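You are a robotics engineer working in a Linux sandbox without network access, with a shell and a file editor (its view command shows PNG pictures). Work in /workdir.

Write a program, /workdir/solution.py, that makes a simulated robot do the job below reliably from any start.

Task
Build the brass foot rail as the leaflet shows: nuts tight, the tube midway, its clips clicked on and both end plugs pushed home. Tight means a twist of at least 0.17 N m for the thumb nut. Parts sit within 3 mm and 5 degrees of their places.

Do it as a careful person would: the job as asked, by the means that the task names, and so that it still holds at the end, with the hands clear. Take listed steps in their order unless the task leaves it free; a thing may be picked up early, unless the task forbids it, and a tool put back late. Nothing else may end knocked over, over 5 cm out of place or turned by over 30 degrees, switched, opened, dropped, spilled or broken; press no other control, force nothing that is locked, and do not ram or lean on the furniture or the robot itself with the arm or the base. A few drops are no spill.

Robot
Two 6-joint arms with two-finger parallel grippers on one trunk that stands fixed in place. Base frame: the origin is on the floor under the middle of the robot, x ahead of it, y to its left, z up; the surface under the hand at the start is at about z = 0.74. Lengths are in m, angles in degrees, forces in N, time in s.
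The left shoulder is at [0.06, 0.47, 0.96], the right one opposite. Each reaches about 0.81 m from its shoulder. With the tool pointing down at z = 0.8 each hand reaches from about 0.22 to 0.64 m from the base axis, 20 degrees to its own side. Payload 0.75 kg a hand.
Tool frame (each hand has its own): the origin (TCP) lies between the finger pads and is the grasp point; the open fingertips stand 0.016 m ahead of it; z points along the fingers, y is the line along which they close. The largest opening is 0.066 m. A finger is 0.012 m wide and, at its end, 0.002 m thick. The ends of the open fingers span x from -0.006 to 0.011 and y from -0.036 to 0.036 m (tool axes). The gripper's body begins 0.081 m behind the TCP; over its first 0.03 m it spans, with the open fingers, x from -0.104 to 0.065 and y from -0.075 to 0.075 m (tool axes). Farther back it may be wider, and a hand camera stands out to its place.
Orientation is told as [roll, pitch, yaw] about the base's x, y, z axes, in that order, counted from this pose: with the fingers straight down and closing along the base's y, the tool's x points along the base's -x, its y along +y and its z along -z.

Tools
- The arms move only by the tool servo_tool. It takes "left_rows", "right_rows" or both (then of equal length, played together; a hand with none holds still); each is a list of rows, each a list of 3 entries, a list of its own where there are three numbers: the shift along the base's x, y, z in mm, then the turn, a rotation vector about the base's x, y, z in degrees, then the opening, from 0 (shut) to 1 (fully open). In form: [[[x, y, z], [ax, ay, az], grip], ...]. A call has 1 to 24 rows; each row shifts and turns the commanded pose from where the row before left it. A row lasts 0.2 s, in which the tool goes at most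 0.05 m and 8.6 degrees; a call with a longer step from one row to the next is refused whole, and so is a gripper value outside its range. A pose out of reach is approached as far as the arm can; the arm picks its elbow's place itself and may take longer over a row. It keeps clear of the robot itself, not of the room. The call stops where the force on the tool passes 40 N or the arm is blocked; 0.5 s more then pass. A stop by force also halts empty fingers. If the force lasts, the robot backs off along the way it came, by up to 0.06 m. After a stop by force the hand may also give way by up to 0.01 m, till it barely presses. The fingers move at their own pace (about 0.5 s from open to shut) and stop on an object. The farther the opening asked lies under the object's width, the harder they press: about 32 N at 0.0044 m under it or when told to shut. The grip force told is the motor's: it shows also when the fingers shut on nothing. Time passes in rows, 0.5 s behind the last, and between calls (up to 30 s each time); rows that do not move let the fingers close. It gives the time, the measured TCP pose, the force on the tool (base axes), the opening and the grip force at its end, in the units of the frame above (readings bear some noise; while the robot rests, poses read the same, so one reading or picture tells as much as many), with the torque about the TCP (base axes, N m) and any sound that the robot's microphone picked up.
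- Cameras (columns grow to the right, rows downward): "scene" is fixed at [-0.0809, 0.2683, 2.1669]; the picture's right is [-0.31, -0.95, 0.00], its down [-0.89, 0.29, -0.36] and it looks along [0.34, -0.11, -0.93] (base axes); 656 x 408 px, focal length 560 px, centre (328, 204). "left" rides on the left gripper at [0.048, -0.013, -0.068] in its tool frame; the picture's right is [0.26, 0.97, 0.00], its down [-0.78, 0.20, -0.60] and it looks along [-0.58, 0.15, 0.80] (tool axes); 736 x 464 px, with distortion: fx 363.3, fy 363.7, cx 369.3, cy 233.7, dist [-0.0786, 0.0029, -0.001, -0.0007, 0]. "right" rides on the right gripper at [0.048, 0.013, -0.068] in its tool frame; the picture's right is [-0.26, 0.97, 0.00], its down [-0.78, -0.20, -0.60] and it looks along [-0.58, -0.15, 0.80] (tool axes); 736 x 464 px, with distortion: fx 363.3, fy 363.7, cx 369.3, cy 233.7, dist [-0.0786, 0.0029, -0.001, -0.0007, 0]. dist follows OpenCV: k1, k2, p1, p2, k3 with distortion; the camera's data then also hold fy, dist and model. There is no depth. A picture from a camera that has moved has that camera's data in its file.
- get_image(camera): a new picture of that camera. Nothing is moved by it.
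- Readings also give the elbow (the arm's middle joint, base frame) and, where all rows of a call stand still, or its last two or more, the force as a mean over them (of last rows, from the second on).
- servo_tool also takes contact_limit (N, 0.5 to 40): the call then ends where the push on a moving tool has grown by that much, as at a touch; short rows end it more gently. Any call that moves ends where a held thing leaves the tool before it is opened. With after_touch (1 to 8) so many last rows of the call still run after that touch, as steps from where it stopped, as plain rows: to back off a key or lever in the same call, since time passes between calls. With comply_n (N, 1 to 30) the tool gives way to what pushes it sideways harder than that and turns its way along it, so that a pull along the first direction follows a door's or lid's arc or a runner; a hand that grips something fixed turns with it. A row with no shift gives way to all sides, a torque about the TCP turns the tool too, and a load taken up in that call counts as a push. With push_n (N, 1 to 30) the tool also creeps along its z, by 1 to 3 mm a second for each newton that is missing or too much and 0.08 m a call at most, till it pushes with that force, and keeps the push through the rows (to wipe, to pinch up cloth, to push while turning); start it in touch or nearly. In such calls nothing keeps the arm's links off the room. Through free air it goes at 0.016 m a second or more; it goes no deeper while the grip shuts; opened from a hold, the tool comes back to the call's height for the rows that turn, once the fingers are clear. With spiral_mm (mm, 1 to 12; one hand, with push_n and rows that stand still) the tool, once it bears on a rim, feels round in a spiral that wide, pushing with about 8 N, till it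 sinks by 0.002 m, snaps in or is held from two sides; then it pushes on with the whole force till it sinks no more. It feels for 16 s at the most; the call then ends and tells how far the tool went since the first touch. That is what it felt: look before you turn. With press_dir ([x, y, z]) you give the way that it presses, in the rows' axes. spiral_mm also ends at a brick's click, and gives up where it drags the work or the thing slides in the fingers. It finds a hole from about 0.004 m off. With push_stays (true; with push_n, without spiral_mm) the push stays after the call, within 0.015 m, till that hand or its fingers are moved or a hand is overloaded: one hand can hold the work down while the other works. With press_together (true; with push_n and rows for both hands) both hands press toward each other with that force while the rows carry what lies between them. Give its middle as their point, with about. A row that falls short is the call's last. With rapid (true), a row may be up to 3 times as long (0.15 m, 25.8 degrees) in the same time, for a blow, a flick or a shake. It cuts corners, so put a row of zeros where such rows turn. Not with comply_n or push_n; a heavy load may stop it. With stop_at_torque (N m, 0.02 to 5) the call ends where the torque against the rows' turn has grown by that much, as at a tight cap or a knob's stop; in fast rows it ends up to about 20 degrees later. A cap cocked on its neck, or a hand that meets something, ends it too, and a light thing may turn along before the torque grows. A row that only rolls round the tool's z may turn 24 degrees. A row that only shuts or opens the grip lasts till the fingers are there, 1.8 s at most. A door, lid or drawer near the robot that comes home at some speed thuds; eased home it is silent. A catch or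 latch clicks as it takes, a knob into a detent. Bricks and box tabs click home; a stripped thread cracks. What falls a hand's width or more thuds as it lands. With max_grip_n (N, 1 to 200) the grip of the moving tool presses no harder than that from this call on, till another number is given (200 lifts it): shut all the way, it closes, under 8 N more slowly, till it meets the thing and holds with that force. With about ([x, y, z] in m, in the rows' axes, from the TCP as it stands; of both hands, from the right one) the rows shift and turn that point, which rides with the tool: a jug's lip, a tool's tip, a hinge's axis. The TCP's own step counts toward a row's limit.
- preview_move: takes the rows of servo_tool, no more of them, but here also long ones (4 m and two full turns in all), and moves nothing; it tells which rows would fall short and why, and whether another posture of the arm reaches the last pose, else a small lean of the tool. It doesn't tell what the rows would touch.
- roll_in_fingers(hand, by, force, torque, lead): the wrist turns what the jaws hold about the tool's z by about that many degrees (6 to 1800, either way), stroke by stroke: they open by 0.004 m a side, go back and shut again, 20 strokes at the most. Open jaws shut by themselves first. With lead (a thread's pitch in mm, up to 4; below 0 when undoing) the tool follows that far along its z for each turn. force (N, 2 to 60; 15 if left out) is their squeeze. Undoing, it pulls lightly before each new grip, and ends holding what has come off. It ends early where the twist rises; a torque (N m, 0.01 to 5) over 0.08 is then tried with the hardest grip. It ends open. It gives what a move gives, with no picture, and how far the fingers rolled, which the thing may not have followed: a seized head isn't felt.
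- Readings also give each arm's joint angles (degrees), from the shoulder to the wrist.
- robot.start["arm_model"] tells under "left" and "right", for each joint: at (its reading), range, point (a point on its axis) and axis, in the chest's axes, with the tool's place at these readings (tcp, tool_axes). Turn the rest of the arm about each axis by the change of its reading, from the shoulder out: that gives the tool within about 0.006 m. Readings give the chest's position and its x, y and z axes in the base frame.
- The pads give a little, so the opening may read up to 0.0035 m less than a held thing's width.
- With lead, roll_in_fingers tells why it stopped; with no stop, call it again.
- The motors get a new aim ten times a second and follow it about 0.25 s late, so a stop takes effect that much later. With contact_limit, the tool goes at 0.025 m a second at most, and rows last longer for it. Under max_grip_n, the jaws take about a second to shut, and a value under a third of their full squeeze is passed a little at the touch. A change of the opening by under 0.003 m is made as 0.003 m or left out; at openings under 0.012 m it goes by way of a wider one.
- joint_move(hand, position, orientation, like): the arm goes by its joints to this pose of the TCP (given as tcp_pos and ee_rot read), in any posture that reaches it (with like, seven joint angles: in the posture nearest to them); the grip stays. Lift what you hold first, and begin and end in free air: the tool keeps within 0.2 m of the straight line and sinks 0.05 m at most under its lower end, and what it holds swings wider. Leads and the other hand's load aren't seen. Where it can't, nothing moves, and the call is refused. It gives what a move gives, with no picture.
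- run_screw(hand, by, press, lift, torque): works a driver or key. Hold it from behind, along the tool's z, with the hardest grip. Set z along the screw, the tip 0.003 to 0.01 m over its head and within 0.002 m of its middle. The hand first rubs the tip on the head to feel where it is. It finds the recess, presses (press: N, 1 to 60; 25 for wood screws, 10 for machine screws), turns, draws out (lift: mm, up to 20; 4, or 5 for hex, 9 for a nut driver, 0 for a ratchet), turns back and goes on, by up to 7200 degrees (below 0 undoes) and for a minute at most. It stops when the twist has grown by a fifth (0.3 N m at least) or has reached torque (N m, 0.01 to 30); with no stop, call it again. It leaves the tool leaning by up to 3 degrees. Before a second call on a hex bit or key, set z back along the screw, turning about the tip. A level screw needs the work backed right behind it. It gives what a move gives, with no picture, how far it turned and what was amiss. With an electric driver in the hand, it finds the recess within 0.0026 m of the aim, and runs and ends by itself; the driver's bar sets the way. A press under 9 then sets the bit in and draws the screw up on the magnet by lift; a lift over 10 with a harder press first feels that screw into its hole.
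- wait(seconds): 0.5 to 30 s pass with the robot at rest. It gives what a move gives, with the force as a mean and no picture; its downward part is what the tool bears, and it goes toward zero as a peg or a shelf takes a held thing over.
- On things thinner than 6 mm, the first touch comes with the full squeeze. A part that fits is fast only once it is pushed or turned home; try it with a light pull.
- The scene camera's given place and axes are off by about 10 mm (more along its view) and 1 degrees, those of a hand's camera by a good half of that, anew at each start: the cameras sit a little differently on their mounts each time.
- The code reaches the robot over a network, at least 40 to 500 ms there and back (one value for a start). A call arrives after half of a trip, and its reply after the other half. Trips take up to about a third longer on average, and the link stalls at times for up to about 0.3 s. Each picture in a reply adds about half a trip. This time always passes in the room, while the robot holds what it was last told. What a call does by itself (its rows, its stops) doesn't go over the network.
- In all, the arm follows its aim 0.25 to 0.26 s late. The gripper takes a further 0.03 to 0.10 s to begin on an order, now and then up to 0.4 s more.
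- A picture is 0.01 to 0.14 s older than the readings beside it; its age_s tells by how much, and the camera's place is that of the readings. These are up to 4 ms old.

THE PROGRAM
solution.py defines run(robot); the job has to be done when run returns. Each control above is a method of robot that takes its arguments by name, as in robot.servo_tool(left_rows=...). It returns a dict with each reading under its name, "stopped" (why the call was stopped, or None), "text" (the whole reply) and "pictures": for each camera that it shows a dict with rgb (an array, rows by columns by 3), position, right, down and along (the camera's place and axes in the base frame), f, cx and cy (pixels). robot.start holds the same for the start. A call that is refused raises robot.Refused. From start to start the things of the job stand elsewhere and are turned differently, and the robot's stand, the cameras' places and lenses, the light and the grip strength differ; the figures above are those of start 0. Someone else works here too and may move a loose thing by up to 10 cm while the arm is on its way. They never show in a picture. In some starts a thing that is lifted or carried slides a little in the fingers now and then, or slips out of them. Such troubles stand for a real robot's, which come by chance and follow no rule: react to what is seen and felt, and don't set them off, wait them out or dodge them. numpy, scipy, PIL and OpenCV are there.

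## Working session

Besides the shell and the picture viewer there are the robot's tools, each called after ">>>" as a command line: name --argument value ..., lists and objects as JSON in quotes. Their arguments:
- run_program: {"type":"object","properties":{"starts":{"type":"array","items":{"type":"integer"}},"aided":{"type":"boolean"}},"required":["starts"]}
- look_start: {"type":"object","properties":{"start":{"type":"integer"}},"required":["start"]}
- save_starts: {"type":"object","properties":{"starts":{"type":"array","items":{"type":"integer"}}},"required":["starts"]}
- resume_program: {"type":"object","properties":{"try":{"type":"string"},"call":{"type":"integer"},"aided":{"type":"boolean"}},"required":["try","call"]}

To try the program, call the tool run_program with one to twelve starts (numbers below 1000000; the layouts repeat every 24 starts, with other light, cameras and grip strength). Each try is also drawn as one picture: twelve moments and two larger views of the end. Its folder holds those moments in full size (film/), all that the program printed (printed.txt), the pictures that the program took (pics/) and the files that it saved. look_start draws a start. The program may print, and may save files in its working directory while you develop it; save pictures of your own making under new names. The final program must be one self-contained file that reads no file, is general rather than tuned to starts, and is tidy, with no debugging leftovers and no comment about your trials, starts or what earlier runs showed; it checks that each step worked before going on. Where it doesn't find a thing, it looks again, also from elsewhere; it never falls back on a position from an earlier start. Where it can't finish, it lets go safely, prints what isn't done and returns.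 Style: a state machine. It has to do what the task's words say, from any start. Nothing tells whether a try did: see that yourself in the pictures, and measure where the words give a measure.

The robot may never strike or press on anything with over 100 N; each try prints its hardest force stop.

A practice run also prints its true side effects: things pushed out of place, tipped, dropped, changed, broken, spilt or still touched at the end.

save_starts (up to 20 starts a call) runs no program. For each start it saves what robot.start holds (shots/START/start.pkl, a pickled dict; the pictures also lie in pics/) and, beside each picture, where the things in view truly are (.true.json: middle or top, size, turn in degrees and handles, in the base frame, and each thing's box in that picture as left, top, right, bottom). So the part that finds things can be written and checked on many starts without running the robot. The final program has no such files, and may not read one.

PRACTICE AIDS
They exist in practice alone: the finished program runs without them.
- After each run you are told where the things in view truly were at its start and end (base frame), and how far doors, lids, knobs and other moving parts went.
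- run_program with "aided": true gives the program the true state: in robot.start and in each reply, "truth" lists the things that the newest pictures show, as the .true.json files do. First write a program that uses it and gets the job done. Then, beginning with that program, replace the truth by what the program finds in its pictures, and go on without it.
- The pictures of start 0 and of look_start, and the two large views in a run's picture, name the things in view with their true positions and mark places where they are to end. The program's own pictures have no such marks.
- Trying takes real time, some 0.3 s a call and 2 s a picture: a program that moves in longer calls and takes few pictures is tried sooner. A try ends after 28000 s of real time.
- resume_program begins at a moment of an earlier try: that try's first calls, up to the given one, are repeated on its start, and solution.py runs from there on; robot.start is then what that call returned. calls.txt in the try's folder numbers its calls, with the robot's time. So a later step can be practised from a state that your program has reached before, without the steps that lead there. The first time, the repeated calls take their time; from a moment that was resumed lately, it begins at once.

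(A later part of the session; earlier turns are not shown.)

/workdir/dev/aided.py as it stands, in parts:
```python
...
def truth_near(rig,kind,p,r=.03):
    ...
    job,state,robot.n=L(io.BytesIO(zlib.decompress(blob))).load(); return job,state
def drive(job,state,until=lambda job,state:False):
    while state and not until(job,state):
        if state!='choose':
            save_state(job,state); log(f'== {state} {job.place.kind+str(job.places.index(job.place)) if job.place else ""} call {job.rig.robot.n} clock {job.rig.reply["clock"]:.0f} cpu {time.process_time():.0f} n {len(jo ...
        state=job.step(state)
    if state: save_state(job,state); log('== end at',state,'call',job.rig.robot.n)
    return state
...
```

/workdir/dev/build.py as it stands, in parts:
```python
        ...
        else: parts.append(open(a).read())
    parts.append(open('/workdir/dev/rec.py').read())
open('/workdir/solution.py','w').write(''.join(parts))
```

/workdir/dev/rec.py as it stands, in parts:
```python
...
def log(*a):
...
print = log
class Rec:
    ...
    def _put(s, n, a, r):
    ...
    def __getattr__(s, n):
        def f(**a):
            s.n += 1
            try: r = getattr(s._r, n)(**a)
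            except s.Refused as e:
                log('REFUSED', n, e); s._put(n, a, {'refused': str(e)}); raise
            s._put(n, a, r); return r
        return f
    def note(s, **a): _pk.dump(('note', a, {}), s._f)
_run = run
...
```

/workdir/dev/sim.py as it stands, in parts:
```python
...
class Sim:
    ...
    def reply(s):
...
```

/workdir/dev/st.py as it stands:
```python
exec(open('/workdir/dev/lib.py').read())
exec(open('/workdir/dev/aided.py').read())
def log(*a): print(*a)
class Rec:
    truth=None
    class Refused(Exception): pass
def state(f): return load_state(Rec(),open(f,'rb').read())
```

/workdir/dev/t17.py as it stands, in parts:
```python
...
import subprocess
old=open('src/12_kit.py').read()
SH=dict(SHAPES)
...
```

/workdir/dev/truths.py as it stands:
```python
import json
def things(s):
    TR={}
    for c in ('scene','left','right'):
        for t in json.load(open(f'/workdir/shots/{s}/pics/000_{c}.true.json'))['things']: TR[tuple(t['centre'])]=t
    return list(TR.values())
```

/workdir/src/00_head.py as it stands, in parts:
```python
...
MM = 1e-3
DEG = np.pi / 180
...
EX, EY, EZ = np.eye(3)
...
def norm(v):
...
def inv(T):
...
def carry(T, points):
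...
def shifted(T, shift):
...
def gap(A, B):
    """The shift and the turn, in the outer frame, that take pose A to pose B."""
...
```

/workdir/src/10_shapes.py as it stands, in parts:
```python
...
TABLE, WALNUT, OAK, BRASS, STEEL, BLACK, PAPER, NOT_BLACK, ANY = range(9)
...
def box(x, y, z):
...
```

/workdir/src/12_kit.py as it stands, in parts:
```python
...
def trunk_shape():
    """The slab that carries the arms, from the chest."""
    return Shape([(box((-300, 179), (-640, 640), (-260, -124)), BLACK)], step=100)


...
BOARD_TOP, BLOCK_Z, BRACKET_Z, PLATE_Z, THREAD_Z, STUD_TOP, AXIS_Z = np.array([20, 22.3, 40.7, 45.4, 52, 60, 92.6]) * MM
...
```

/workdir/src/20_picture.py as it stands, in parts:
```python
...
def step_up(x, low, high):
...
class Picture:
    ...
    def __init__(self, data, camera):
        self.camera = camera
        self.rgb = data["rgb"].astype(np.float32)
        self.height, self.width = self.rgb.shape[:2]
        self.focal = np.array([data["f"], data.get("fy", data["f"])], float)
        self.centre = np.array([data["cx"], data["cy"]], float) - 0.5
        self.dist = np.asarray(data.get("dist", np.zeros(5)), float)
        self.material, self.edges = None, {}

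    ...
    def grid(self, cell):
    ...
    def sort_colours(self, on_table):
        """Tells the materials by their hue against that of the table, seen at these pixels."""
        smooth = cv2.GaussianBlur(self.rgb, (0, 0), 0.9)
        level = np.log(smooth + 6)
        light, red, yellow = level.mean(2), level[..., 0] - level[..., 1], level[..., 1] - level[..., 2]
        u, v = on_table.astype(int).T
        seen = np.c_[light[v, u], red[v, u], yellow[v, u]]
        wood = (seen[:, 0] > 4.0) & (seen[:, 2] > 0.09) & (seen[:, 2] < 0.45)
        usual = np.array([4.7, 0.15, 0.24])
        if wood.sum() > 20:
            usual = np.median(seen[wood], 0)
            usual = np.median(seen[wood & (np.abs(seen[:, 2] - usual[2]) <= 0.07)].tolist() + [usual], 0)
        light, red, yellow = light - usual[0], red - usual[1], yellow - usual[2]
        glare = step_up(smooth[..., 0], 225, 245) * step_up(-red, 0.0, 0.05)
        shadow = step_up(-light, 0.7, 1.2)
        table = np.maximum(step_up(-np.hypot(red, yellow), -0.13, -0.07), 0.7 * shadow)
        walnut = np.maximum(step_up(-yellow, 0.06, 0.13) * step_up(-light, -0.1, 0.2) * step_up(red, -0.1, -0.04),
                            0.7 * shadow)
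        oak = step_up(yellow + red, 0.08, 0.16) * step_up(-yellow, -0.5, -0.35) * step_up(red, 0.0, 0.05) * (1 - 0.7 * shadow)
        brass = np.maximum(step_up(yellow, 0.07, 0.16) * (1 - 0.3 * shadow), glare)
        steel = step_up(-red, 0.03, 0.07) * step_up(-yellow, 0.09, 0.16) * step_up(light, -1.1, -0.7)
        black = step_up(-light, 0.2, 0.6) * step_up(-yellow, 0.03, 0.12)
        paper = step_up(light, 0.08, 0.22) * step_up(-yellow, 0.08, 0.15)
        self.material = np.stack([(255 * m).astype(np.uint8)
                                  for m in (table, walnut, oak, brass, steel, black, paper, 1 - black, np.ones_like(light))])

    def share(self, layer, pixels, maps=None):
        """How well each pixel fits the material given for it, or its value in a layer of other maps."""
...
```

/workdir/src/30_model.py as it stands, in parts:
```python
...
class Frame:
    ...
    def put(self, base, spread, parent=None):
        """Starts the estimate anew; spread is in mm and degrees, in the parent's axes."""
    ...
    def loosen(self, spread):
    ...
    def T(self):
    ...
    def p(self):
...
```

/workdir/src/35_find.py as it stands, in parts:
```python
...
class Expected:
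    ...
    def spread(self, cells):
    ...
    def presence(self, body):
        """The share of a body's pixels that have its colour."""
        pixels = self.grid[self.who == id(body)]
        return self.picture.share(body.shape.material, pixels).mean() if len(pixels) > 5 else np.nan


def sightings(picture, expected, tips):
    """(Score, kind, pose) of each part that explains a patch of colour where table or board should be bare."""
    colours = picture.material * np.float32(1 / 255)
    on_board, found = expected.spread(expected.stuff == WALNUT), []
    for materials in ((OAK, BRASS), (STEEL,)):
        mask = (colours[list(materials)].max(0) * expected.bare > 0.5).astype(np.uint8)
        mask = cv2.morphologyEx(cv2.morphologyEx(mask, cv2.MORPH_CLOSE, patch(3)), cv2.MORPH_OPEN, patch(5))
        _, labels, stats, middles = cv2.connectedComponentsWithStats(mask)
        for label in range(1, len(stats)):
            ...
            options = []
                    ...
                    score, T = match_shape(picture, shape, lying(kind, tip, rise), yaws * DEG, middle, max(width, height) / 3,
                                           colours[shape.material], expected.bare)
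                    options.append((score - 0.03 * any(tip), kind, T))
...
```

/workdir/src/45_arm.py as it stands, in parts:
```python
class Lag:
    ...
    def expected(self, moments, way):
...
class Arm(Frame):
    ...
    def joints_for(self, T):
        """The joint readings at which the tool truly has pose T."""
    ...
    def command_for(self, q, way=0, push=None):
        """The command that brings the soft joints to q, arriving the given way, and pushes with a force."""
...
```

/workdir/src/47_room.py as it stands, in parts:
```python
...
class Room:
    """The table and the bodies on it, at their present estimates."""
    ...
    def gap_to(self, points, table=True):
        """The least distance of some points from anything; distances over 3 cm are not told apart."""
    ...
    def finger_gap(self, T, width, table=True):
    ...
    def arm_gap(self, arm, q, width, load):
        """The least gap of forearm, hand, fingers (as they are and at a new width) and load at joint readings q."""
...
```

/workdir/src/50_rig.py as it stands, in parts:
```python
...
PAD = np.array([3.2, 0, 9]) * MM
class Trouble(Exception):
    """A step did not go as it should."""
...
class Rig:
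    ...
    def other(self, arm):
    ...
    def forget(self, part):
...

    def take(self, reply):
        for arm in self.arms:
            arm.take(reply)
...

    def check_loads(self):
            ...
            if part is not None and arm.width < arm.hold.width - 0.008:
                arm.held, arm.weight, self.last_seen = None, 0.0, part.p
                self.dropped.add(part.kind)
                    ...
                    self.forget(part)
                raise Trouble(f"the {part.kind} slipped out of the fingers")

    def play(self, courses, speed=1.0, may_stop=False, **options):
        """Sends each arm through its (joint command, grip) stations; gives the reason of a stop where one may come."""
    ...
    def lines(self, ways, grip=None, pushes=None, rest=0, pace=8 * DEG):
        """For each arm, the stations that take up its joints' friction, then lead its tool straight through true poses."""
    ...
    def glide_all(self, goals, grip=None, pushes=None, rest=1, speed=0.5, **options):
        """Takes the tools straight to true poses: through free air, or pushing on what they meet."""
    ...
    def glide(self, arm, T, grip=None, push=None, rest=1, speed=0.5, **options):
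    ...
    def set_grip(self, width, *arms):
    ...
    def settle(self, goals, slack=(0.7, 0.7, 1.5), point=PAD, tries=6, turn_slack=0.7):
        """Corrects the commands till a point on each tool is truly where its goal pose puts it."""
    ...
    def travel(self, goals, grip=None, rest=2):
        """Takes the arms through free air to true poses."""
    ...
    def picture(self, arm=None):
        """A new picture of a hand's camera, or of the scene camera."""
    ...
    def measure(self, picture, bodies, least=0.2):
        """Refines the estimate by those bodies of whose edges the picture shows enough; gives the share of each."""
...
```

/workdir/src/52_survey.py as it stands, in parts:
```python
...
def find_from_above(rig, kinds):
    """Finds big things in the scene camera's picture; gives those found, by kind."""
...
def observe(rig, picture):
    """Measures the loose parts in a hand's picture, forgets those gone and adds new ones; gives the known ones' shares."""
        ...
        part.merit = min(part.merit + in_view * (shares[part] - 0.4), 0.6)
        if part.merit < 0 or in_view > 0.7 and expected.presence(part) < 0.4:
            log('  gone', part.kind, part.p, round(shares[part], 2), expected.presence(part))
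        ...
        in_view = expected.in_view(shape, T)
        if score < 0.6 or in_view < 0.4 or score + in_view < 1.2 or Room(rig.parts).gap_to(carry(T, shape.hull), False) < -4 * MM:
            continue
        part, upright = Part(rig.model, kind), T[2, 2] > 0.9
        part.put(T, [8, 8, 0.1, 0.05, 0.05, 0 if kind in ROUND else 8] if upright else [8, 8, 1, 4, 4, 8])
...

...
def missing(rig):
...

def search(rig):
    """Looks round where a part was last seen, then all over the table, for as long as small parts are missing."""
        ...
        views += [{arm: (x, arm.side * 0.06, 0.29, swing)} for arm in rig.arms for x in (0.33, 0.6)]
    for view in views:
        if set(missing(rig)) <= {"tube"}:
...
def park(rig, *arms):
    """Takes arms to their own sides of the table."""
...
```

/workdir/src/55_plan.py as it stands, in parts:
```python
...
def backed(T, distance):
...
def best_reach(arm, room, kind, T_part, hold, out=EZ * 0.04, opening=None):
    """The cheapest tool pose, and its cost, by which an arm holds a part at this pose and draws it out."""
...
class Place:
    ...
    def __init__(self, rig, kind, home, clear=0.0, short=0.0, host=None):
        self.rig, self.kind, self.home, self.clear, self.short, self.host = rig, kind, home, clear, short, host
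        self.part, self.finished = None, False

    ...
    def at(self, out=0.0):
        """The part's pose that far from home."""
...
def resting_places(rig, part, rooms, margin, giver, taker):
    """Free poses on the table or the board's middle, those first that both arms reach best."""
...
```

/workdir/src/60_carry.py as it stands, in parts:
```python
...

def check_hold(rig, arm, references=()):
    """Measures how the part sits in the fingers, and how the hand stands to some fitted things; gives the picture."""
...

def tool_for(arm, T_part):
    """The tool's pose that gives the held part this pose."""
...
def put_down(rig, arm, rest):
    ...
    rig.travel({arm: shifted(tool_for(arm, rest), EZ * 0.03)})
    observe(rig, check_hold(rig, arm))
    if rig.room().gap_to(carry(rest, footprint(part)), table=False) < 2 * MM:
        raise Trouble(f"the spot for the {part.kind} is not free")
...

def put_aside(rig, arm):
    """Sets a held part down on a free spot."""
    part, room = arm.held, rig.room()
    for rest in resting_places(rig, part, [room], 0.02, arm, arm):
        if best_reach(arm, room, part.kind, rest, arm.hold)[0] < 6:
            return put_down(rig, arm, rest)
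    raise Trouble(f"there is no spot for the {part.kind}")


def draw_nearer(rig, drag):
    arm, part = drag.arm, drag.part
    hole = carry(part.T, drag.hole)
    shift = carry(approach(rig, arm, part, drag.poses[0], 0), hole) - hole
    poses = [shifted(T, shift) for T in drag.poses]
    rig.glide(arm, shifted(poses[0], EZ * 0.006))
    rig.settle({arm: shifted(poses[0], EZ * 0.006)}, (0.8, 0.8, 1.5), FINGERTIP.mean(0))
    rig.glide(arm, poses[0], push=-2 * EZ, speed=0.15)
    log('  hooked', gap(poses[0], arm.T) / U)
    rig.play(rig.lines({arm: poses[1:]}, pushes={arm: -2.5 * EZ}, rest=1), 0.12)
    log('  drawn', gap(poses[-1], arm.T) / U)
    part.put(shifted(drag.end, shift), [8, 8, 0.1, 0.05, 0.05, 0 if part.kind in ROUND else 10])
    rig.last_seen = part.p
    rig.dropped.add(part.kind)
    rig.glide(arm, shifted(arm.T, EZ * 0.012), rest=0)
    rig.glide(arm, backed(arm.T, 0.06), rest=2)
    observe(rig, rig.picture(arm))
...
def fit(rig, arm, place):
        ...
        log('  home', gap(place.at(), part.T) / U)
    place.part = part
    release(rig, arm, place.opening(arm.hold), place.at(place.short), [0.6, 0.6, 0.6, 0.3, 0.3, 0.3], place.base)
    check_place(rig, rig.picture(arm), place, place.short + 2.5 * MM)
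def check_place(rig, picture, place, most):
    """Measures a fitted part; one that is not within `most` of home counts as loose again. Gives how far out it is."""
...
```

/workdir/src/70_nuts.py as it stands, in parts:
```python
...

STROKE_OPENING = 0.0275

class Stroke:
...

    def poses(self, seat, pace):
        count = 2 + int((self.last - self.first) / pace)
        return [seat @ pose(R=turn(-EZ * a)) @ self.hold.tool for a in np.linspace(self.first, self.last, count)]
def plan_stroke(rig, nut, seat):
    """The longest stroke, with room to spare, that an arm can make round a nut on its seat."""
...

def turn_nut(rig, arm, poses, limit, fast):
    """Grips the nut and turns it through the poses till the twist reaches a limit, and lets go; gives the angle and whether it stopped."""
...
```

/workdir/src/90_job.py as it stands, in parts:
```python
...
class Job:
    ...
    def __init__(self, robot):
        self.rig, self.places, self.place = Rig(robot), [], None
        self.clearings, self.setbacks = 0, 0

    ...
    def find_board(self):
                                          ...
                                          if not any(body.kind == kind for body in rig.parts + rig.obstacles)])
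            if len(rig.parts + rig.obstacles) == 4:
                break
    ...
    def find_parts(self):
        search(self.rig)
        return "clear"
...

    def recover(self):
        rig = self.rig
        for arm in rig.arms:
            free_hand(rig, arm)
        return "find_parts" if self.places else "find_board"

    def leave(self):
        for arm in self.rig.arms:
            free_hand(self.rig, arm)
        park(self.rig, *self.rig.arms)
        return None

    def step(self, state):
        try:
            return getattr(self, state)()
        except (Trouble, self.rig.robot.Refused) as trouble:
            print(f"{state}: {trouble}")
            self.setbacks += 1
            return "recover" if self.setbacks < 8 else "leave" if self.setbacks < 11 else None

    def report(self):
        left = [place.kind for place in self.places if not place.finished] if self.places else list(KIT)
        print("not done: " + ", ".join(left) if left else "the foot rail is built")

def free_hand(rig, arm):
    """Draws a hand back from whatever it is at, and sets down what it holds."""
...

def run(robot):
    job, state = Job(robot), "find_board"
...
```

View /workdir/v/a.png

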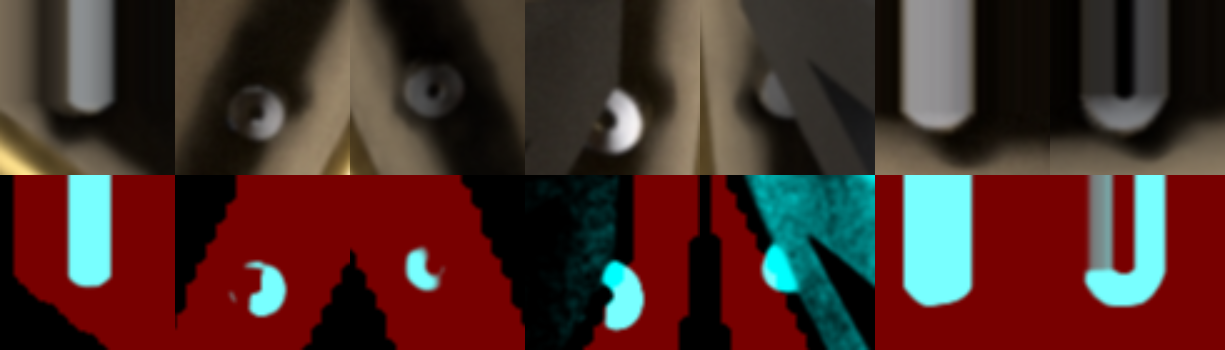

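```bash
cd /workdir && cat > dev/sub.py <<'E'
def sub(f,a,b):
    f='/workdir/src/'+f; s=open(f).read(); assert s.count(a)==1,(f,a,s.count(a)); open(f,'w').write(s.replace(a,b))
def cut(f,a,z,b):
    """replace from the start of a up to (not including) z, or the end"""
    f='/workdir/src/'+f; s=open(f).read(); assert s.count(a)==1,(f,a,s.count(a)); i=s.index(a); j=s.index(z,i+1) if z else len(s); open(f,'w').write(s[:i]+b+s[j:])
E
python3 - <<'E'
exec(open('/workdir/dev/sub.py').read())
sub('20_picture.py','''        shadow = step_up(-light, 0.7, 1.2)
''','''        self.shadow = shadow = step_up(-light, 0.7, 1.2)
''')
sub('20_picture.py','self.material, self.edges = None, {}','self.material, self.shadow, self.edges = None, None, {}')
sub('35_find.py','''        """The share of a body's pixels that have its colour."""
        pixels = self.grid[self.who == id(body)]
        return self.picture.share(body.shape.material, pixels).mean() if len(pixels) > 5 else np.nan''','''        """The share of a body's pixels, those in deep shadow left out, that have its colour."""
        pixels = self.grid[self.who == id(body)]
        lit = 1 - self.picture.shadow[tuple(pixels[:, ::-1].astype(int).T)]
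        return self.picture.share(body.shape.material, pixels) @ lit / lit.sum() if lit.sum() > 5 else np.nan''')
sub('35_find.py','''colours[shape.material], expected.bare)''','''colours[shape.material], seen)''')
sub('35_find.py','''    on_board, found = expected.spread(expected.stuff == WALNUT), []
''','''    on_board, found = expected.spread(expected.stuff == WALNUT), []
    seen = expected.bare * (1 - 0.7 * picture.shadow * (1 - on_board))
''')
sub('52_survey.py','''        if score < 0.6 or in_view < 0.4 or score + in_view < 1.2 or Room(rig.parts).gap_to(carry(T, shape.hull), False) < -4 * MM:
            continue
''','''        score += 0.1 * (kind in missing(rig))
        core = np.concatenate([np.linspace(middle - half / 2, middle + half / 2, 5) for middle, half, _ in shape.solids])
        if score < 0.6 or in_view < 0.4 or score + in_view < 1.2 or Room(rig.parts).gap_to(carry(T, core), False) < -MM:
            continue
''')
sub('52_survey.py','''part.merit < 0 or in_view > 0.7 and expected.presence(part) < 0.4:''','''part.merit < 0 or in_view > 0.7 and expected.presence(part) + shares[part] < 0.8:''')
cut('52_survey.py','def search(rig):','    for view in views:','''def search(rig, offset):
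    """Looks round where a part was last seen, then all over the table, for as long as small parts are missing."""
    views, near = [], rig.last_seen
    if near is not None:
        arms = sorted(rig.arms, key=lambda arm: norm(near - arm.linkage.shoulder))
        views += [{arms[i]: (*near[:2], distance, swing + offset)}
                  for i, distance, swing in ((0, 0.3, 0), (0, 0.3, 60), (0, 0.3, -60), (1, 0.35, 0), (0, 0.2, 20))]
    for swing in (offset - 35, offset + 50):
        views += [{arm: (x, arm.side * y, 0.29, swing) for arm in rig.arms}
                  for x, y in ((0.66, 0.32), (0.6, 0.52), (0.36, 0.52), (0.3, 0.28), (0.5, 0.3))]
        views += [{arm: (rig.board.p[0] + ahead, rig.board.p[1] + arm.side * 0.06, 0.27, swing)}
                  for arm in rig.arms for ahead in (-0.25, -0.1, 0.1)]
''')
sub('90_job.py','search(self.rig)','search(self.rig, 20 * np.sin(self.setbacks))')
E
python3 dev/t37.py; cat dev/t31.py dev/t32.py | head -40; ls dev/t2[5-9].py; cat dev/t28.py | head -40
```

```text
[('block', [377.0, 265.0]), ('block', [377.0, 265.0]), ('block', [400.0, 421.0])]
[('block', [377.0, 265.0]), ('block', [377.0, 265.0]), ('block', [398.0, 420.0])]
[('block', [377.0, 265.0]), ('block', [377.0, 265.0]), ('block', [460.0, -125.0])]
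exec(open('/workdir/dev/fake.py').read())
for s in map(int,sys.argv[1:]):
    rig=fake_rig(s); B=rig.board.p
    first={p:len(grasps_of(rig,p,rig.room(p))) for p in rig.loose() if p.kind!='tube'}
    for place in lay_out(rig):
        if place.kind=='tube': part=rig.loose('tube')[0]
        else:
            for i in range(4):
                leg=plan_leg(rig,place)
                if leg is None:
                    part=rig.loose(place.kind)[0]
                    n=sum(place.reach(a,rig.room(),h)[0]<np.inf for a in rig.arms for h in holds_for(place.kind))
                    print(s,place.kind,place.at()[:2,3],'endings',n,'|',[((p.p-B)[:2].round(3).tolist(),round(yaw_of(p.T)/DEG),'now',len(grasps_of(rig,p,rig.room(p))),'first',first[p],'bare',len(grasps_of(rig,p,Room([])))) for p in rig.loose(place.kind)],flush=True); break
                part=leg.part
                if leg.rest is None: break
                part.put(leg.rest,[0]*6)
        part.put(place.home,[0]*6,rig.board); place.part=part
exec(open('/workdir/dev/pics.py').read())
ims=[]
for s in sys.argv[1:]:
    for rig,k,arm,p in frames(f'runs/028_start{s}',lambda k,c:c=='scene'):
        a=p.rgb[:,:,::-1].astype(np.uint8); m=cv2.cvtColor(p.material[TABLE],cv2.COLOR_GRAY2BGR)
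        ims+= [cv2.resize(i,None,fx=.6,fy=.6,interpolation=cv2.INTER_AREA) for i in (a,m)]
grid(ims,4)
dev/t25.py
dev/t26.py
dev/t27.py
dev/t28.py
dev/t29.py
exec(open('/workdir/dev/pics.py').read())
U=np.repeat([MM,DEG],3); V='-v' in sys.argv
def log(*a):
    if V: print(*a)
def report(rig):
    T=[t for t in rig.truth.values() if t['name'] in KIND]; tb=[t for t in T if t['name']=='brass tube'][0]
    out=f'board {(rig.board.p[:2]-np.array(tb["centre"][:2])-[.18,0])*1e3} {yaw_of(rig.board.T)/DEG:.1f} |'; used=set(); E=[]
    for t in T:
        P=[p for p in rig.parts if p.kind==KIND[t['name']] and norm(p.p[:2]-t['centre'][:2])<.03]
        if not P: out+=f' MISSING {t["name"]} {t["centre"]}'; continue
        p=min(P,key=lambda p:norm(p.p[:2]-t['centre'][:2])); used.add(p); dy=(yaw_of(p.T)-yaw_of(truepose(t))+np.pi/2)%np.pi-np.pi/2
        E.append(np.r_[(p.p[:2]-t['centre'][:2])*1e3,0 if p.kind in ROUND else dy/DEG])
    E=np.array(E); out+=f' mean {E.mean(0)} max {np.abs(E-E.mean(0)).max(0)}'
    for p in rig.loose():
        if p not in used: out+=f' EXTRA {p.kind} {p.p} {p.merit:.2f}'
    for p in rig.obstacles:
        t=[t for t in rig.truth.values() if t['name']=='leaflet']
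        if t: out+=f' leaflet {(p.p[:2]-t[0]["centre"][:2])*1e3}'
    return out
for s in [a for a in sys.argv[1:] if a[0]!='-']:
    t0=time.time(); rb=Still(f'runs/028_start{s}'); rig=Rig(rb); rig.truth={}; P=[]
    for n,a,r in rb.R:
        for t in r.get('truth',()): rig.truth[tuple(t['centre'])]=t
        if n=='get_image': P.append((last,a['camera'],r['pictures'][a['camera']]))
        elif 'refused' not in r: last=r
    rests=[(k,lying(k,rise=.012*(k=='tube'))) for k in KIT]
    def pic(k):
        r,c,rb.next=P[k]; rig.take(r); return rig.picture(getattr(rig,c))
    for k in (5,6):
        p=pic(k); a=p.camera.parent; log('fingers',a.name,np.round(list(rig.measure(p,a.fingers).values()),2),rig.model.x[a.camera.index]/U)
    rb.next=P[0][2]; find_fixtures(rig)
    for k in (9,10,15,16,13,14,11,12,5,6,7,8):
        p=pic(k); log(k,p.camera.parent.name); observe(rig,p,rests)
    print(s,report(rig),round(time.time()-t0))Traceback (most recent call last):
  File "/workdir/dev/t37.py", line 16, in <module>
    S=[(round(s,2),k) for s,k,t in sightings(pic,ex,[('nut',(0,0,0))]) if norm(t[:3,3]-T[:3,3])<.02]
                                   ~~~~~~~~~^^^^^^^^^^^^^^^^^^^^^^^^^^
  File "/workdir/src/35_find.py", line 116, in sightings
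    score, T = match_shape(picture, shape, lying(kind, tip, rise), yaws * DEG, middle, max(width, height) / 3,
               ~~~~~~~~~~~^^^^^^^^^^^^^^^^^^^^^^^^^^^^^^^^^^^^^^^^^^^^^^^^^^^^^^^^^^^^^^^^^^^^^^^^^^^^^^^^^^^^
                           colours[shape.material], seen)
                           ^^^^^^^^^^^^^^^^^^^^^^^^^^^^^^
  File "/workdir/src/35_find.py", line 56, in match_shape
    hit, known, spill = (cv2.matchTemplate(a, b, cv2.TM_CCORR)
    ^^^^^^^^^^^^^^^^^
  File "/workdir/src/35_find.py", line 56, in <genexpr>
    hit, known, spill = (cv2.matchTemplate(a, b, cv2.TM_CCORR)
                         ~~~~~~~~~~~~~~~~~^^^^^^^^^^^^^^^^^^^^
cv2.error: OpenCV(4.12.0) /io/opencv/modules/imgproc/src/templmatch.cpp:1168: error: (-215:Assertion failed) (depth == CV_8U || depth == CV_32F) && type == _templ.type() && _img.dims() <= 2 in function 'matchTemplate'
```

```bash
cd /workdir && python3 - <<'E'
exec(open('/workdir/dev/sub.py').read())
sub('20_picture.py','''        light, red, yellow = light - usual[0], red - usual[1], yellow - usual[2]
''','''        light, red, yellow = (level - np.float32(base) for level, base in zip((light, red, yellow), usual))
''')
s=open('/workdir/dev/t28.py').read()
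s=s.replace('find_fixtures(rig)','find_from_above(rig,["board","tube","leaflet"])').replace('observe(rig,p,rests)','observe(rig,p)').replace("    for p in rig.obstacles:","    for p in rig.obstacles[1:]:")
open('/workdir/dev/t28.py','w').write(s)
E
sed -i 's/^job,_=state(f.runs.029_start9.state_70.pkl.); rig=job.rig/&; rig.obstacles.append(Part(rig.model,"trunk")); rig.obstacles[-1].put(pose(EZ*.96),[0]*6)/' dev/t37.py; python3 dev/t37.py | tail -7; (python3 dev/t28.py 46 47 36 34 28 37 > /tmp/a.txt 2>&1 & python3 dev/t28.py 31 42 24 35 25 43 > /tmp/b.txt 2>&1; wait; cat /tmp/a.txt /tmp/b.txt | cut -c1-260)
```

```text
9 right 0.25 [656  -5] [(0.26, 'nut')]
17 left 1.0 [259 259] [(0.62, 'nut')]
18 right 1.0 [465 285] [(0.45, 'nut')]
41 left 0.28 [228 174] [(0.63, 'nut')]
45 right 0.21 [499 211] []
64 left 0.19 [322  -9] [(0.44, 'nut')]
68 right 0.3 [454  -2] [(0.68, 'nut')]
46 board [-0.92  1.74] 90.0 | mean [-0.97  2.38 -0.  ] max [0.69 1.34 0.44] leaflet [-1.52  1.43] 23
47 board [ 1.96 -4.17] 89.6 | mean [ 2.08 -3.25 -0.22] max [2.75 1.73 0.53] leaflet [ 2.38 -5.68] 18
36 board [3.85 2.71] 90.4 | mean [3.59 2.34 0.22] max [2.58 2.46 0.69] leaflet [3.27 4.04] 20
34 board [9.41 5.54] 89.9 | mean [ 9.26  5.95 -0.19] max [1.83 1.4  0.74] leaflet [7.18 5.36] 28
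28 board [-4.81  1.92] 90.3 | mean [-4.73  1.63  0.29] max [3.92 1.65 0.71] leaflet [-7.19  3.62] 20
37 board [ 6.72 -5.34] 89.3 | mean [ 6.52 -3.53 -0.4 ] max [6.49 3.47 0.9 ] leaflet [ 6.28 -7.58] 23
31 board [16.75  6.56] 90.6 | mean [17.16  5.98  0.35] max [5.47 3.64 0.68] leaflet [16.2   9.99] 27
42 board [7.65 0.43] 89.9 | mean [7.4  0.81 0.06] max [1.44 1.99 0.34] leaflet [6.76 0.14] 27
24 board [ 4.68 -2.71] 89.6 | mean [ 4.74 -2.38 -0.19] max [3.69 2.02 0.61] leaflet [ 4.4  -3.27] 20
35 board [-0.18  7.13] 90.3 | mean [-0.3   6.83  0.11] max [2.71 2.5  0.54] leaflet [-0.25  8.48] 20
25 board [7.05 3.73] 90.4 | mean [6.62 3.86 0.19] max [3.51 2.19 0.44] leaflet [-13.93   1.85] 23
43 board [7.14 0.88] 89.8 | mean [ 6.63  1.46 -0.08] max [2.11 1.64 0.6 ] leaflet [5.78 0.27] 18
```

```bash
cd /workdir && python3 - <<'E'
exec(open('/workdir/dev/sub.py').read())
sub('12_kit.py','box((-300, 179), (-640, 640), (-260, -124))','box((-300, 184), (-640, 640), (-260, -121))')
cut('70_nuts.py','def turn_nut(',None,'''def straddle(rig, arm, T):
    """Sets the slightly open fingers down on both sides of a nut."""
    for _ in range(3):
        rig.glide(arm, backed(T, 0.014))
        rig.settle({arm: backed(T, 0.014)}, (1, 1, 2), tries=4)
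        rig.glide(arm, T, push=0 * EZ, speed=0.2, rest=2)
        log('  straddle', gap(T, arm.T) / U)
        if norm(arm.p - T[:3, 3]) < 5 * MM:
            return
    raise Trouble("the fingers don't go down round the nut")


def turn_nut(rig, arm, poses, limit, fast):
    """Grips the nut and turns it through the poses; gives the angle, and whether the twist reached its limit."""
    rig.settle({arm: poses[0]}, (1.2, 1.2, 1.2), tries=3)
    start = arm.T
    course = [(arm.command, 0)] + rig.lines({arm: poses[1:]}, 0, {arm: -EZ}, rest=1, pace=17 * DEG)[arm][1:]
    stopped = rig.play({arm: course}, 1.0 if fast else 0.25, True, rapid=fast, stop_at_torque=limit)
    angle, width = norm(gap(start, arm.T)[3:]), arm.width
    log('    stroke', round(angle / DEG), 'of', round(norm(gap(poses[0], poses[-1])[3:]) / DEG), limit, 'from', gap(poses[0], start)[:3] / MM, 'w', width,
        'M', arm.torque, 'end', (carry(arm.T, PAD) - carry(poses[0], PAD)) / MM)
    if not 0.016 < width < 0.026 or stopped and "torque" not in stopped:
        rig.set_grip(STROKE_OPENING, arm)
        raise Trouble("the fingers lost the nut")
    return angle, bool(stopped)


def turn_back(rig, arm, poses):
    """Opens the fingers a little and goes back to the first of the poses."""
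    opening = [(arm.command_for(arm.joints_for(poses[-1])), STROKE_OPENING)] * 2
    back = rig.lines({arm: poses[-2::-1]}, STROKE_OPENING, rest=1, pace=17 * DEG)[arm]
    rig.play({arm: opening + back}, rapid=True)


def work_nut(rig, stroke, place, limits, fast):
    """Looks at a nut, then makes a stroke for each limit of the twist; gives its height and whether a limit was reached."""
    arm = stroke.arm

    def left():
        return max(THREAD_Z - PLATE_Z - place.turns * PITCH, 0)

    rig.travel({arm: backed(stroke.poses(place.at())[0], 0.045)}, STROKE_OPENING)
    place.part.put(shifted(place.home, EZ * left()), [0.5, 0.5, 0, 0.2, 0.2, 0], rig.board)
    height = check_place(rig, rig.picture(arm), place, place.short + 4 * MM)
    log('  height', round(height / MM, 1), 'turns', round(place.turns, 2), truth_near(rig, 'nut', place.part.p))
    straddle(rig, arm, stroke.poses(place.at(left() / 3))[0])
    for limit in limits:
        poses = stroke.poses(place.at(left() / 3))[:None if fast else 5]
        angle, firm = turn_nut(rig, arm, poses, limit, fast)
        place.turns += angle / (2 * np.pi)
        if firm:
            rig.set_grip(STROKE_OPENING, arm)
            break
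        turn_back(rig, arm, poses)
    rig.glide(arm, backed(arm.T, 0.03), push=0 * EZ, rest=0)
    return height, firm


def tighten(rig, place):
    """Runs a nut down its stud, then pulls it on till it stands well over the twist that is asked for."""
    stroke = plan_stroke(rig, place.part, place.at())
    log('stroke', stroke.arm.name, stroke.hold.lean, round(stroke.first / DEG), round(stroke.last / DEG), round(stroke.cost, 1))
    park(rig, rig.other(stroke.arm))
    strokes = 1 + int(3.6 * 2 * np.pi / (stroke.last - stroke.first))
    for _ in range(5):
        if work_nut(rig, stroke, place, [0.2] * strokes, True)[1] or place.turns > 7:
            height, firm = work_nut(rig, stroke, place, (0.3, 0.28, 0.24, 0.2), False)
            down, slipping = height < 3.5 * MM, place.turns > 10
            if firm and (down or place.turns > 5) or down and slipping:
                return
    raise Trouble("the nut does not come tight")
''')
sub('70_nuts.py','STROKE_OPENING = 0.0275','STROKE_OPENING, PITCH = 27.5 * MM, 1 * MM')
sub('70_nuts.py','''    def poses(self, seat, pace):
        count = 2 + int((self.last - self.first) / pace)''','''    def poses(self, seat):
        count = 2 + int((self.last - self.first) / (16 * DEG))''')
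sub('55_plan.py','self.part, self.finished = None, False','self.part, self.finished, self.turns = None, False, 0.0')
sub('60_carry.py','''    place.part = part
''','''    place.part, place.turns = part, 0.0
''')
cut('60_carry.py','def check_hold(','def tool_for','''def see_hold(rig, picture, references=()):
    """Measures how the part sits in the fingers, and how the hand stands to some fitted things; tells whether it could."""
    arm = picture.camera.parent
    part = arm.held
    for spread in ([1.5, 0.2, 1.5, 0.7, 3, 0.7], [7, 0.5, 7, 2, 15, 2]):
        part.loosen(spread)
        before = part.local
        shares = rig.measure(picture, [part, *references], 0.25)
        log('  hold', [(p.kind, round(s, 2)) for p, s in shares.items()], gap(before, part.local) / U, 'width', arm.width)
        if shares[part] > 0.3:
            arm.hold.tool = inv(part.local)
            return True
    return False


def check_hold(rig, arm, references=()):
    if not see_hold(rig, rig.picture(arm), references):
        raise Trouble(f"the {arm.held.kind} can't be made out in the fingers")


''')
sub('60_carry.py','''    observe(rig, check_hold(rig, arm))
''','''    picture = rig.picture(arm)
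    if see_hold(rig, picture):
        observe(rig, picture)
    else:
        rig.dropped.add(part.kind)
''')
cut('60_carry.py','def put_aside(','def draw_nearer','''def put_aside(rig, arm):
    """Sets a held part down on a free spot."""
    part, room = arm.held, rig.room()
    rests = [(best_reach(arm, room, part.kind, rest, arm.hold)[0], rest)
             for rest in itertools.islice(resting_places(rig, part, [room], 0.02, arm, arm), 60)]
    cost, rest = min(rests, key=lambda option: option[0], default=(np.inf, None))
    if cost == np.inf:
        raise Trouble(f"there is no spot for the {part.kind}")
    put_down(rig, arm, rest)


def let_go(rig):
    """Lowers what the hands hold onto whatever is below, opens them and draws them back."""
    arms = [arm for arm in rig.arms if arm.held is not None]
    part, room = arms[0].held, rig.room()
    points = carry(part.T, part.shape.hull)
    fall = next(d for d in np.arange(0, 1, 2 * MM) if room.gap_to(points - EZ * d) < MM
                or min(room.arm_gap(arm, arm.joints_for(shifted(arm.T, -EZ * d)), arm.width, None) for arm in arms) < MM)
    rig.glide_all({arm: shifted(arm.T, -EZ * fall) for arm in arms}, speed=0.2, may_stop=True)
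    rig.lose(part)
    rig.set_grip(arms[0].hold.opening, *arms)
    rig.glide_all({arm: backed(arm.T, 0.055) for arm in arms})


''')
sub('50_rig.py','''    def take(self, reply):
        for arm in self.arms:''','''    def lose(self, part):
        """Takes note that a part has come down somewhere near, perhaps tipped over."""
        for arm in self.arms:
            if arm.held is part:
                arm.held, arm.weight = None, 0.0
        self.last_seen = part.p
        self.dropped.add(part.kind)
        self.forget(part)

    def take(self, reply):
        for arm in self.arms:''')
cut('50_rig.py','                arm.held, arm.weight, self.last_seen = None, 0.0, part.p','                raise Trouble(f"the {part.kind} slipped','''                arm.held, arm.weight = None, 0.0
                if self.other(arm).held is not part:
                    self.lose(part)
''')
cut('90_job.py','    def recover(self):','    def report','''    def recover(self):
        free_hands(self.rig, self.setbacks % 3 > 0)
        return "find_parts" if self.places else "find_board"

    def leave(self):
        free_hands(self.rig, False)
        park(self.rig, *self.rig.arms)
        return None

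    def step(self, state):
        """Runs one state; after too many setbacks with no gain the job is given up."""
        done = sum((place.part is not None) + place.finished for place in self.places)
        if done > self.most_done:
            self.most_done, self.setbacks = done, 0
        try:
            return getattr(self, state)()
        except (Trouble, self.rig.robot.Refused) as trouble:
            print(f"{state}: {trouble}")
            self.setbacks += 1
            return "recover" if self.setbacks < 9 else "leave" if self.setbacks < 12 else None

''')
sub('90_job.py','self.clearings, self.setbacks = 0, 0','self.clearings, self.setbacks, self.most_done = 0, 0, 0')
cut('90_job.py','def free_hand(','def run(','''def free_hands(rig, with_choice):
    """Draws the hands back from whatever they are at, and sets down what they hold: on a chosen spot, or just below."""
    for arm in rig.arms:
        if arm.held is None:
            if rig.room().finger_gap(arm.T, arm.width) < 0.015:
                rig.glide(arm, backed(arm.T, 0.05), push=0 * EZ)
        elif with_choice and arm.held.kind != "tube":
            rig.glide(arm, shifted(arm.T, EZ * 0.02), push=0 * EZ)
            put_aside(rig, arm)
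        else:
            let_go(rig)


''')
sub('90_job.py','''            if len(rig.parts + rig.obstacles) == 4:''','''            if {"board", "tube", "leaflet"} <= {body.kind for body in rig.parts + rig.obstacles}:''')
s=open('/workdir/dev/aided.py').read()
s=s.replace("    while state and not until(job,state):","    t0=job.rig.reply['clock']\n    while state and not until(job,state) and job.rig.reply['clock']<t0+CAP:").replace("def drive(","CAP=2300\ndef drive(")
open('/workdir/dev/aided.py','w').write(s)
s=open('/workdir/dev/rec.py').read()
s=s.replace("            s._put(n, a, r); return r","            s._put(n, a, r)\n            if r.get('clock', 0) > s.start['clock'] + CAP + 300: raise SystemError('cap')\n            return r")
open('/workdir/dev/rec.py','w').write(s)
E
(python3 dev/t30.py 9 12 14 22 0 1 2 3 18 21 23 16 > /tmp/a.txt 2>&1 & python3 dev/t30.py 4 5 6 7 8 10 11 13 15 17 19 20 > /tmp/b.txt 2>&1; wait; cat /tmp/a.txt /tmp/b.txt | cut -c1-250)
```

```text
 9 (0.46,+0.02) bl:l40/5 bl:l0/1 br:r0/0 br:r-24/3>l0/0 nu:r0/0 nu:r-12/0 nu:l-12/0 nu:r0/3>l0/0 cl:l0/4>r0/1 cl:l-12/3 pl:r-12/1 pl:r0/3>l0/0 t24
12 (0.51,-0.13) bl:r24/6 bl:l24/3 br:r0/0 br:r33/2 nu:r0/0 nu:r0/0 nu:r-12/1 nu:l-12/1 cl:l0/4>r0/1 cl:l-40/3 pl:r0/0 pl:r0/4>l0/0 t15
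14 (0.51,+0.07) bl:l40/5 bl:l0/2 br:r-12/1 br:r0/3>l0/0 nu:r-12/0 nu:l-24/1 nu:l-12/0 nu:l12/2 cl:l-12/4>r24/1 cl:l-24/1 pl:r-12/1 pl:r-12/3>l0/0 t13
22 (0.51,+0.07) [MOVE plug 40/1.1] bl:l33/5 bl:l0/1 br:r-12/1 br:r12/4>l0/0 nu:r-12/0 nu:l-24/1 nu:l0/0 nu:l0/0 cl:l0/4>r24/1 cl:l12/1 pl:r12/1 pl:r0/3>l0/0 t17
 0 (0.51,+0.07) bl:l33/6 bl:l0/3 br:r12/1 br:r24/4>l0/0 nu:r-12/0 nu:l33/2 nu:l0/0 nu:r33/4>l0/0 cl:l0/4>r24/1 cl:l0/1 pl:r-12/1 pl:r0/3>l0/0 t17
 1 (0.51,-0.13) [DRAG block [-27.   5.] 1.1] bl:l0/5>r24/2 bl:l33/2 br:r0/0 br:r0/5>l33/1 nu:r0/0 nu:r0/0 nu:r-12/1 nu:l24/1 cl:l0/4>r0/1 cl:l33/2 pl:r0/0 pl:r-24/4>l0/0 t38
 2 (0.51,+0.07) [MOVE plug 33/1.1] [DRAG nut [16. 58.] 1.9] [MOVE nut -12/0.1] bl:l40/5 bl:l0/1 br:r-12/1 br:r0/3>l0/0 nu:r-12/0 nu:l-24/1 nu:l0/0 nu:l0/0 cl:l-12/4>r24/1 cl:l-12/3 pl:r12/0 pl:r0/3>l0/0 t40
 3 (0.51,+0.07) bl:l40/5 bl:l24/2 br:r-12/1 br:r0/3>l0/0 nu:r-12/0 nu:l0/4>l-24/1 nu:l0/0 nu:l12/3 cl:l0/4>r24/1 cl:l0/2 pl:r24/1 pl:r0/3>l0/0 t27
18 (0.51,-0.13) [DRAG block [-54.  39.] 1.1] [DRAG bracket [-33.   6.] 0.6] bl:l0/5>r24/2 bl:l-33/2 br:r0/0 br:r33/2 nu:r0/0 nu:r-12/1 nu:r-12/1 nu:r-24/8>l-12/0 cl:l0/4>r0/1 cl:l-33/2 pl:r-12/0 pl:r0/3>l0/0 t34
21 (0.51,+0.07) [MOVE plug 40/1.1] bl:l40/5 bl:l0/1 br:r12/1 br:r0/3>l0/0 nu:r-12/0 nu:l-24/1 nu:l0/0 nu:l-40/4 cl:l0/4>r24/1 cl:l-12/1 pl:r0/0 pl:r-12/3>l0/0 t18
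23 (0.51,+0.07) [DRAG nut [ 30. -52.] 2.8] [MOVE nut -33/1.5] bl:l40/5 bl:l-24/2 br:r-12/1 br:r-12/3>l-12/0 nu:r-12/0 nu:l24/2 nu:l0/0 nu:l0/0 cl:l0/4>r24/1 cl:l12/1 pl:r12/1 pl:r-12/3>l0/0 t28
16 (0.51,+0.07) bl:l33/5 bl:l0/1 br:r-12/1 br:r0/3>l0/0 nu:r-12/0 nu:l33/2 nu:l0/0 nu:l0/1 cl:l0/4>r24/1 cl:l0/3 pl:r-12/1 pl:r0/3>l0/0 t15
 4 (0.56,+0.02) [MOVE nut -33/3.7] [DRAG nut [ 26. -97.] 4.1] [MOVE nut -33/1.3] bl:l0/5>r-24/2 bl:l12/1 br:r12/1 br:r0/3>l-12/0 nu:r-12/0 nu:r33/2 nu:l-24/1 nu:l0/0 cl:r-24/3 cl:l12/1 pl:r-12/0 pl:l46/6 t35
 5 (0.51,+0.07) bl:l40/5 bl:l0/0 br:r12/1 br:r0/3>l0/0 nu:r-12/0 nu:l-24/1 nu:l0/0 nu:l-24/3 cl:l-12/4>r24/1 cl:l0/3 pl:r0/0 pl:r12/5>l0/0 t14
 6 (0.56,+0.02) [DRAG nut [ 40. -69.] 4.5] [MOVE nut -33/1.6] bl:l0/4>r-24/2 bl:l12/1 br:r12/1 br:r0/3>l-12/0 nu:r-12/0 nu:r33/2 nu:l-24/1 nu:l-33/2 cl:l0/4>r-24/1 cl:l-12/3 pl:r-12/1 pl:r-24/4>l-12/0 t31
 7 (0.56,-0.08) bl:l0/4>r0/1 bl:l33/3 br:r0/0 br:r0/4>l33/1 nu:r0/0 nu:r-12/0 nu:r-33/2 nu:r0/3>l-12/1 cl:l40/5>r-12/1 cl:l24/6 pl:r12/1 pl:r-12/4>l-12/1 t17
 8 (0.51,+0.07) [MOVE plug -24/0.4] [DRAG block [-16.  -0.] 0.6] bl:l40/5 bl:l0/1 br:r-12/1 br:r0/3>l0/0 nu:r-12/0 nu:l-24/1 nu:l0/0 nu:r0/3>l0/0 cl:l0/4>r24/1 cl:l-12/1 pl:r12/0 pl:r0/3>l0/0 t32
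10 (0.61,-0.03) [MOVE plug 33/1.1] bl:l0/6>r-33/4 bl:l40/5 br:r-24/1 br:r0/4>l-33/1 nu:r-12/0 nu:r33/2 nu:l40/4 nu:l-24/1 cl:l-33/5>r33/2 cl:l46/4 pl:r-12/1 pl:r0/4>l-12/1 t18
11 (0.51,+0.12) bl:l33/3 bl:l-12/1 br:r24/1 br:r0/3>l0/0 nu:l0/3>r-12/0 nu:l-12/1 nu:l0/0 nu:l24/2 cl:l33/3 cl:l-24/3 pl:r-12/1 pl:r46/5>l0/0 t22
13 (0.56,+0.07) [MOVE nut 24/3.1] bl:l0/6>r-33/3 bl:l0/1 br:r24/1 br:r0/3>l-12/0 nu:r-12/0 nu:l-40/3 nu:l-12/0 nu:r0/3>l0/0 cl:l0/4>r33/2 cl:l12/1 pl:r12/1 pl:r-24/4>l-12/0 t30
15 (0.56,+0.07) bl:l0/6>r-33/3 bl:l0/1 br:r24/1 br:r0/3>l-12/0 nu:r-12/0 nu:l-33/2 nu:l-12/0 nu:l-12/0 cl:l0/4>r33/2 cl:l-12/1 pl:r24/1 pl:r-12/4>l-12/0 t14
17 (0.51,+0.07) [MOVE nut -12/0.2] bl:l40/5 bl:l0/1 br:r-12/1 br:r0/3>l0/0 nu:r-12/0 nu:l-24/1 nu:l0/0 nu:l0/0 cl:l0/4>r24/1 cl:l0/2 pl:r12/1 pl:r-46/6>l0/0 t16
19 (0.61,-0.03) [MOVE plug 51/3.6] bl:l0/6>r24/3 bl:l0/8>l40/5 br:r-24/1 br:r0/4>l-33/1 nu:r-33/3 nu:r-40/4 nu:l40/5 nu:l24/1 cl:l0/5>r33/2 cl:l24/4 pl:r12/1 pl:r0/4>l-12/1 t20
20 (0.51,+0.07) [MOVE plug -33/1.0] bl:l40/5 bl:l0/1 br:r-12/1 br:r0/3>l0/0 nu:r-12/0 nu:l-24/1 nu:l0/0 nu:r33/4>l0/0 cl:l0/4>r24/1 cl:l-12/1 pl:r12/0 pl:r0/3>l0/0 t20
```

```bash
cd /workdir && cat dev/sim.py
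```

```text
# crude stand-in robot: kinematics + flat rendering, only to catch crashes.  python3 dev/sim.py START
import sys,os,pickle,json,runpy,numpy as np,cv2
os.makedirs('/tmp/sim',exist_ok=True); os.chdir('/tmp/sim')
G=runpy.run_path('/workdir/solution.py'); globals().update({k:v for k,v in G.items() if not k.startswith('__')}); exec(open('/workdir/dev/truths.py').read())
def truepose(t): return flat_pose(t['centre'][0],t['centre'][1],t['foot_top_z'][0],t['yaw']*DEG+(np.pi/2 if t['name']=='brass tube' else 0))
COL={TABLE:(165,140,105),WALNUT:(100,80,78),OAK:(215,165,105),BRASS:(170,130,55),STEEL:(140,142,148),BLACK:(45,45,48),ANY:(50,40,30),PAPER:(240,240,240)}
class Sim:
    class Refused(Exception): pass
    def __init__(s,n):
        s.start=st=pickle.load(open(f'/workdir/shots/{n}/start.pkl','rb')); s.truth=st['truth']=things(n); s.t=0
        s.K={h:Linkage(st['arm_model'][h],np.array([0,0,.96])) for h in HANDS}
        s.T={h:pose(st[h+'_tcp_pos'],Rotation.from_euler('xyz',st[h+'_ee_rot'],degrees=True).as_matrix()@TOOL_DOWN) for h in HANDS}; s.C=dict(s.T); s.w={h:.066 for h in HANDS}; s.held={h:None for h in HANDS}
        s.mount={h:inv(s.T[h])@camera_pose(st['pictures'][h]) for h in HANDS}
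        s.B=[[KIND[t['name']],truepose(t)] for t in s.truth if t['name'] in KIND]; tb=[b for b in s.B if b[0]=='tube'][0][1]
        s.B.append(['board',flat_pose(tb[0,3]+.18,tb[1,3],.74,np.pi/2)])
    def reply(s):
        r={'stopped':None,'text':'','clock':s.t}
        for h in HANDS:
            r.update({h+'_tcp_pos':s.T[h][:3,3].tolist(),h+'_ee_rot':Rotation.from_matrix(s.T[h][:3,:3]@TOOL_DOWN).as_euler('xyz',degrees=True).tolist(),h+'_gripper_width':s.w[h],h+'_wrist_force':[0,0,0],h+'_wrist_torque':[0,0,0],h+'_joint angles':[0]*7,h+'_grasp_force':0})
        return r
    def follow(s,h):
        q=s.K[h].inverse(s.C[h]); c=q+Lag().expected(s.K[h].weight_moments(q),0); f=Lag.USUAL[:,2]; s.T[h]=s.K[h].forward(np.clip(s.K[h].inverse(s.T[h]),c-f,c+f))
        if s.held[h]: s.held[h][0][1]=s.T[h]@s.held[h][1]
    def servo_tool(s,left_rows=None,right_rows=None,**k):
        s.C0=dict(s.C)
        for h,rows in zip(HANDS,(left_rows,right_rows)):
            assert rows is None or 1<=len(rows)<=24
            for d,a,g in rows or ():
                assert norm(d)<=50 and (norm(a)<=(25.8 if k.get('rapid') else 8.6) or norm(a)<=24 and norm(d)<1e-3) and 0<=g<=1,(d,a,g)
                s.C[h]=moved(s.C[h],np.r_[np.array(d)*MM,np.array(a)*DEG]); s.follow(h); w=g*.066
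                if s.held[h] and w>s.w[h]+.001: s.held[h]=None
                if s.held[h] and s.held[h][0][0]=='tube' and h=='left': s.held[h][0][1]=s.T[h]@s.held[h][1]
                if not s.held[h]:
                    s.w[h]=w
                    for b in s.B[:-1]:
                        L=inv(s.T[h])@b[1]; P=carry(L,SHAPES[b[0]].points); P=P[(np.abs(P[:,0]-.004)<.04)&(np.abs(P[:,2]-.004)<.02)&(np.abs(P[:,1])<.034)]
                        if len(P) and SHAPES[b[0]].distance(carry(inv(L),[PAD]))[0]<.01 and np.ptp(P[:,1])>w: s.held[h]=(b,L); s.w[h]=np.ptp(P[:,1])-.0015; break
        s.t+=.6+.2*len(left_rows or right_rows); r=s.reply()
        for h,rows in zip(HANDS,(left_rows,right_rows)):
            if rows and 'stop_at_torque' in k and s.held[h]:
                b=s.held[h][0]; s.held[h]=None; s.n=getattr(s,'n',0)+1; b[1]=pose([*min((carry(s.B[-1][1],(x,0,0))[:2] for x in STUD_X),key=lambda p:norm(p-b[1][:2,3])),TABLE_Z+PLATE_Z])
                r['stopped']='torque'; s.C[h]=s.C0[h]; s.follow(h); r={**s.reply(),'stopped':'torque'}
            if rows and s.w[h]<.002:
                for b in s.B:
                    if b[0]=='clip' and norm(carry(b[1],(0,0,.034))-carry(s.T[h],(0,0,.015)))<.008: r['heard']='snap'; b[1][2,3]=TABLE_Z+AXIS_Z-CLIP_AXIS
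                    if b[0]=='plug' and b[1][2,3]>.8 and norm(carry(b[1],(0,0,.045))-carry(s.T[h],(0,0,.015)))<.008: b[1][1,3]=s.B[-1][1][1,3]+np.sign(b[1][1,2])*(TUBE_HALF-SPIGOT)
        return r
    def joint_move(s,hand,position,orientation,like=None):
        s.C[hand]=pose(position,Rotation.from_euler('xyz',orientation,degrees=True).as_matrix()@TOOL_DOWN); s.follow(hand); s.t+=1; return s.reply()
    def wait(s,seconds): s.t+=seconds; return s.reply()
    def roll_in_fingers(s,**k): return s.reply()
    def get_image(s,camera):
        d=dict(s.start['pictures'][camera]); T=camera_pose(d) if camera=='scene' else s.T[camera]@s.mount[camera]; pic=Picture(d,None)
        im=np.zeros(d['rgb'].shape,np.uint8); im[:]=COL[TABLE]; L=unit(np.array([.3,.4,.8]))
        bodies=sorted(s.B,key=lambda b:(b[0]!='board',b[1][2,3]))+([] if camera=='scene' else [[k,s.T[camera]@pose(EY*sg*s.w[camera]/2)] for k,sg in(('finger+',1),('finger-',-1))])
        for k,B in bodies:
            S=SHAPES[k]; P=carry(inv(T)@B,S.triangles.reshape(-1,3)); px=pic.project(P).clip(-3000,3000).reshape(-1,3,2); P=P.reshape(-1,3,3); n=unit(np.cross(P[:,1]-P[:,0],P[:,2]-P[:,0]))
            for i in np.argsort(-P[:,:,2].mean(1)-9*(np.arange(len(P))<12)):
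                if n[i]@P[i,0]<0 and P[i,:,2].min()>.004: cv2.fillConvexPoly(im,np.round(px[i]*16).astype(np.int32),(np.array(COL[S.stuff[i]])*(.75+.3*(T[:3,:3]@n[i])@L)).tolist(),cv2.LINE_8,4)
        d.update(rgb=cv2.GaussianBlur(im,(0,0),.8),position=T[:3,3],right=T[:3,0],down=T[:3,1],along=T[:3,2]); s.t+=.2
        return {'pictures':{camera:d},'truth':s.truth}
sim=Sim(int(sys.argv[1])); G['run'](sim); sys.stdout.write(f'sim time {sim.t:.0f}\n')
```

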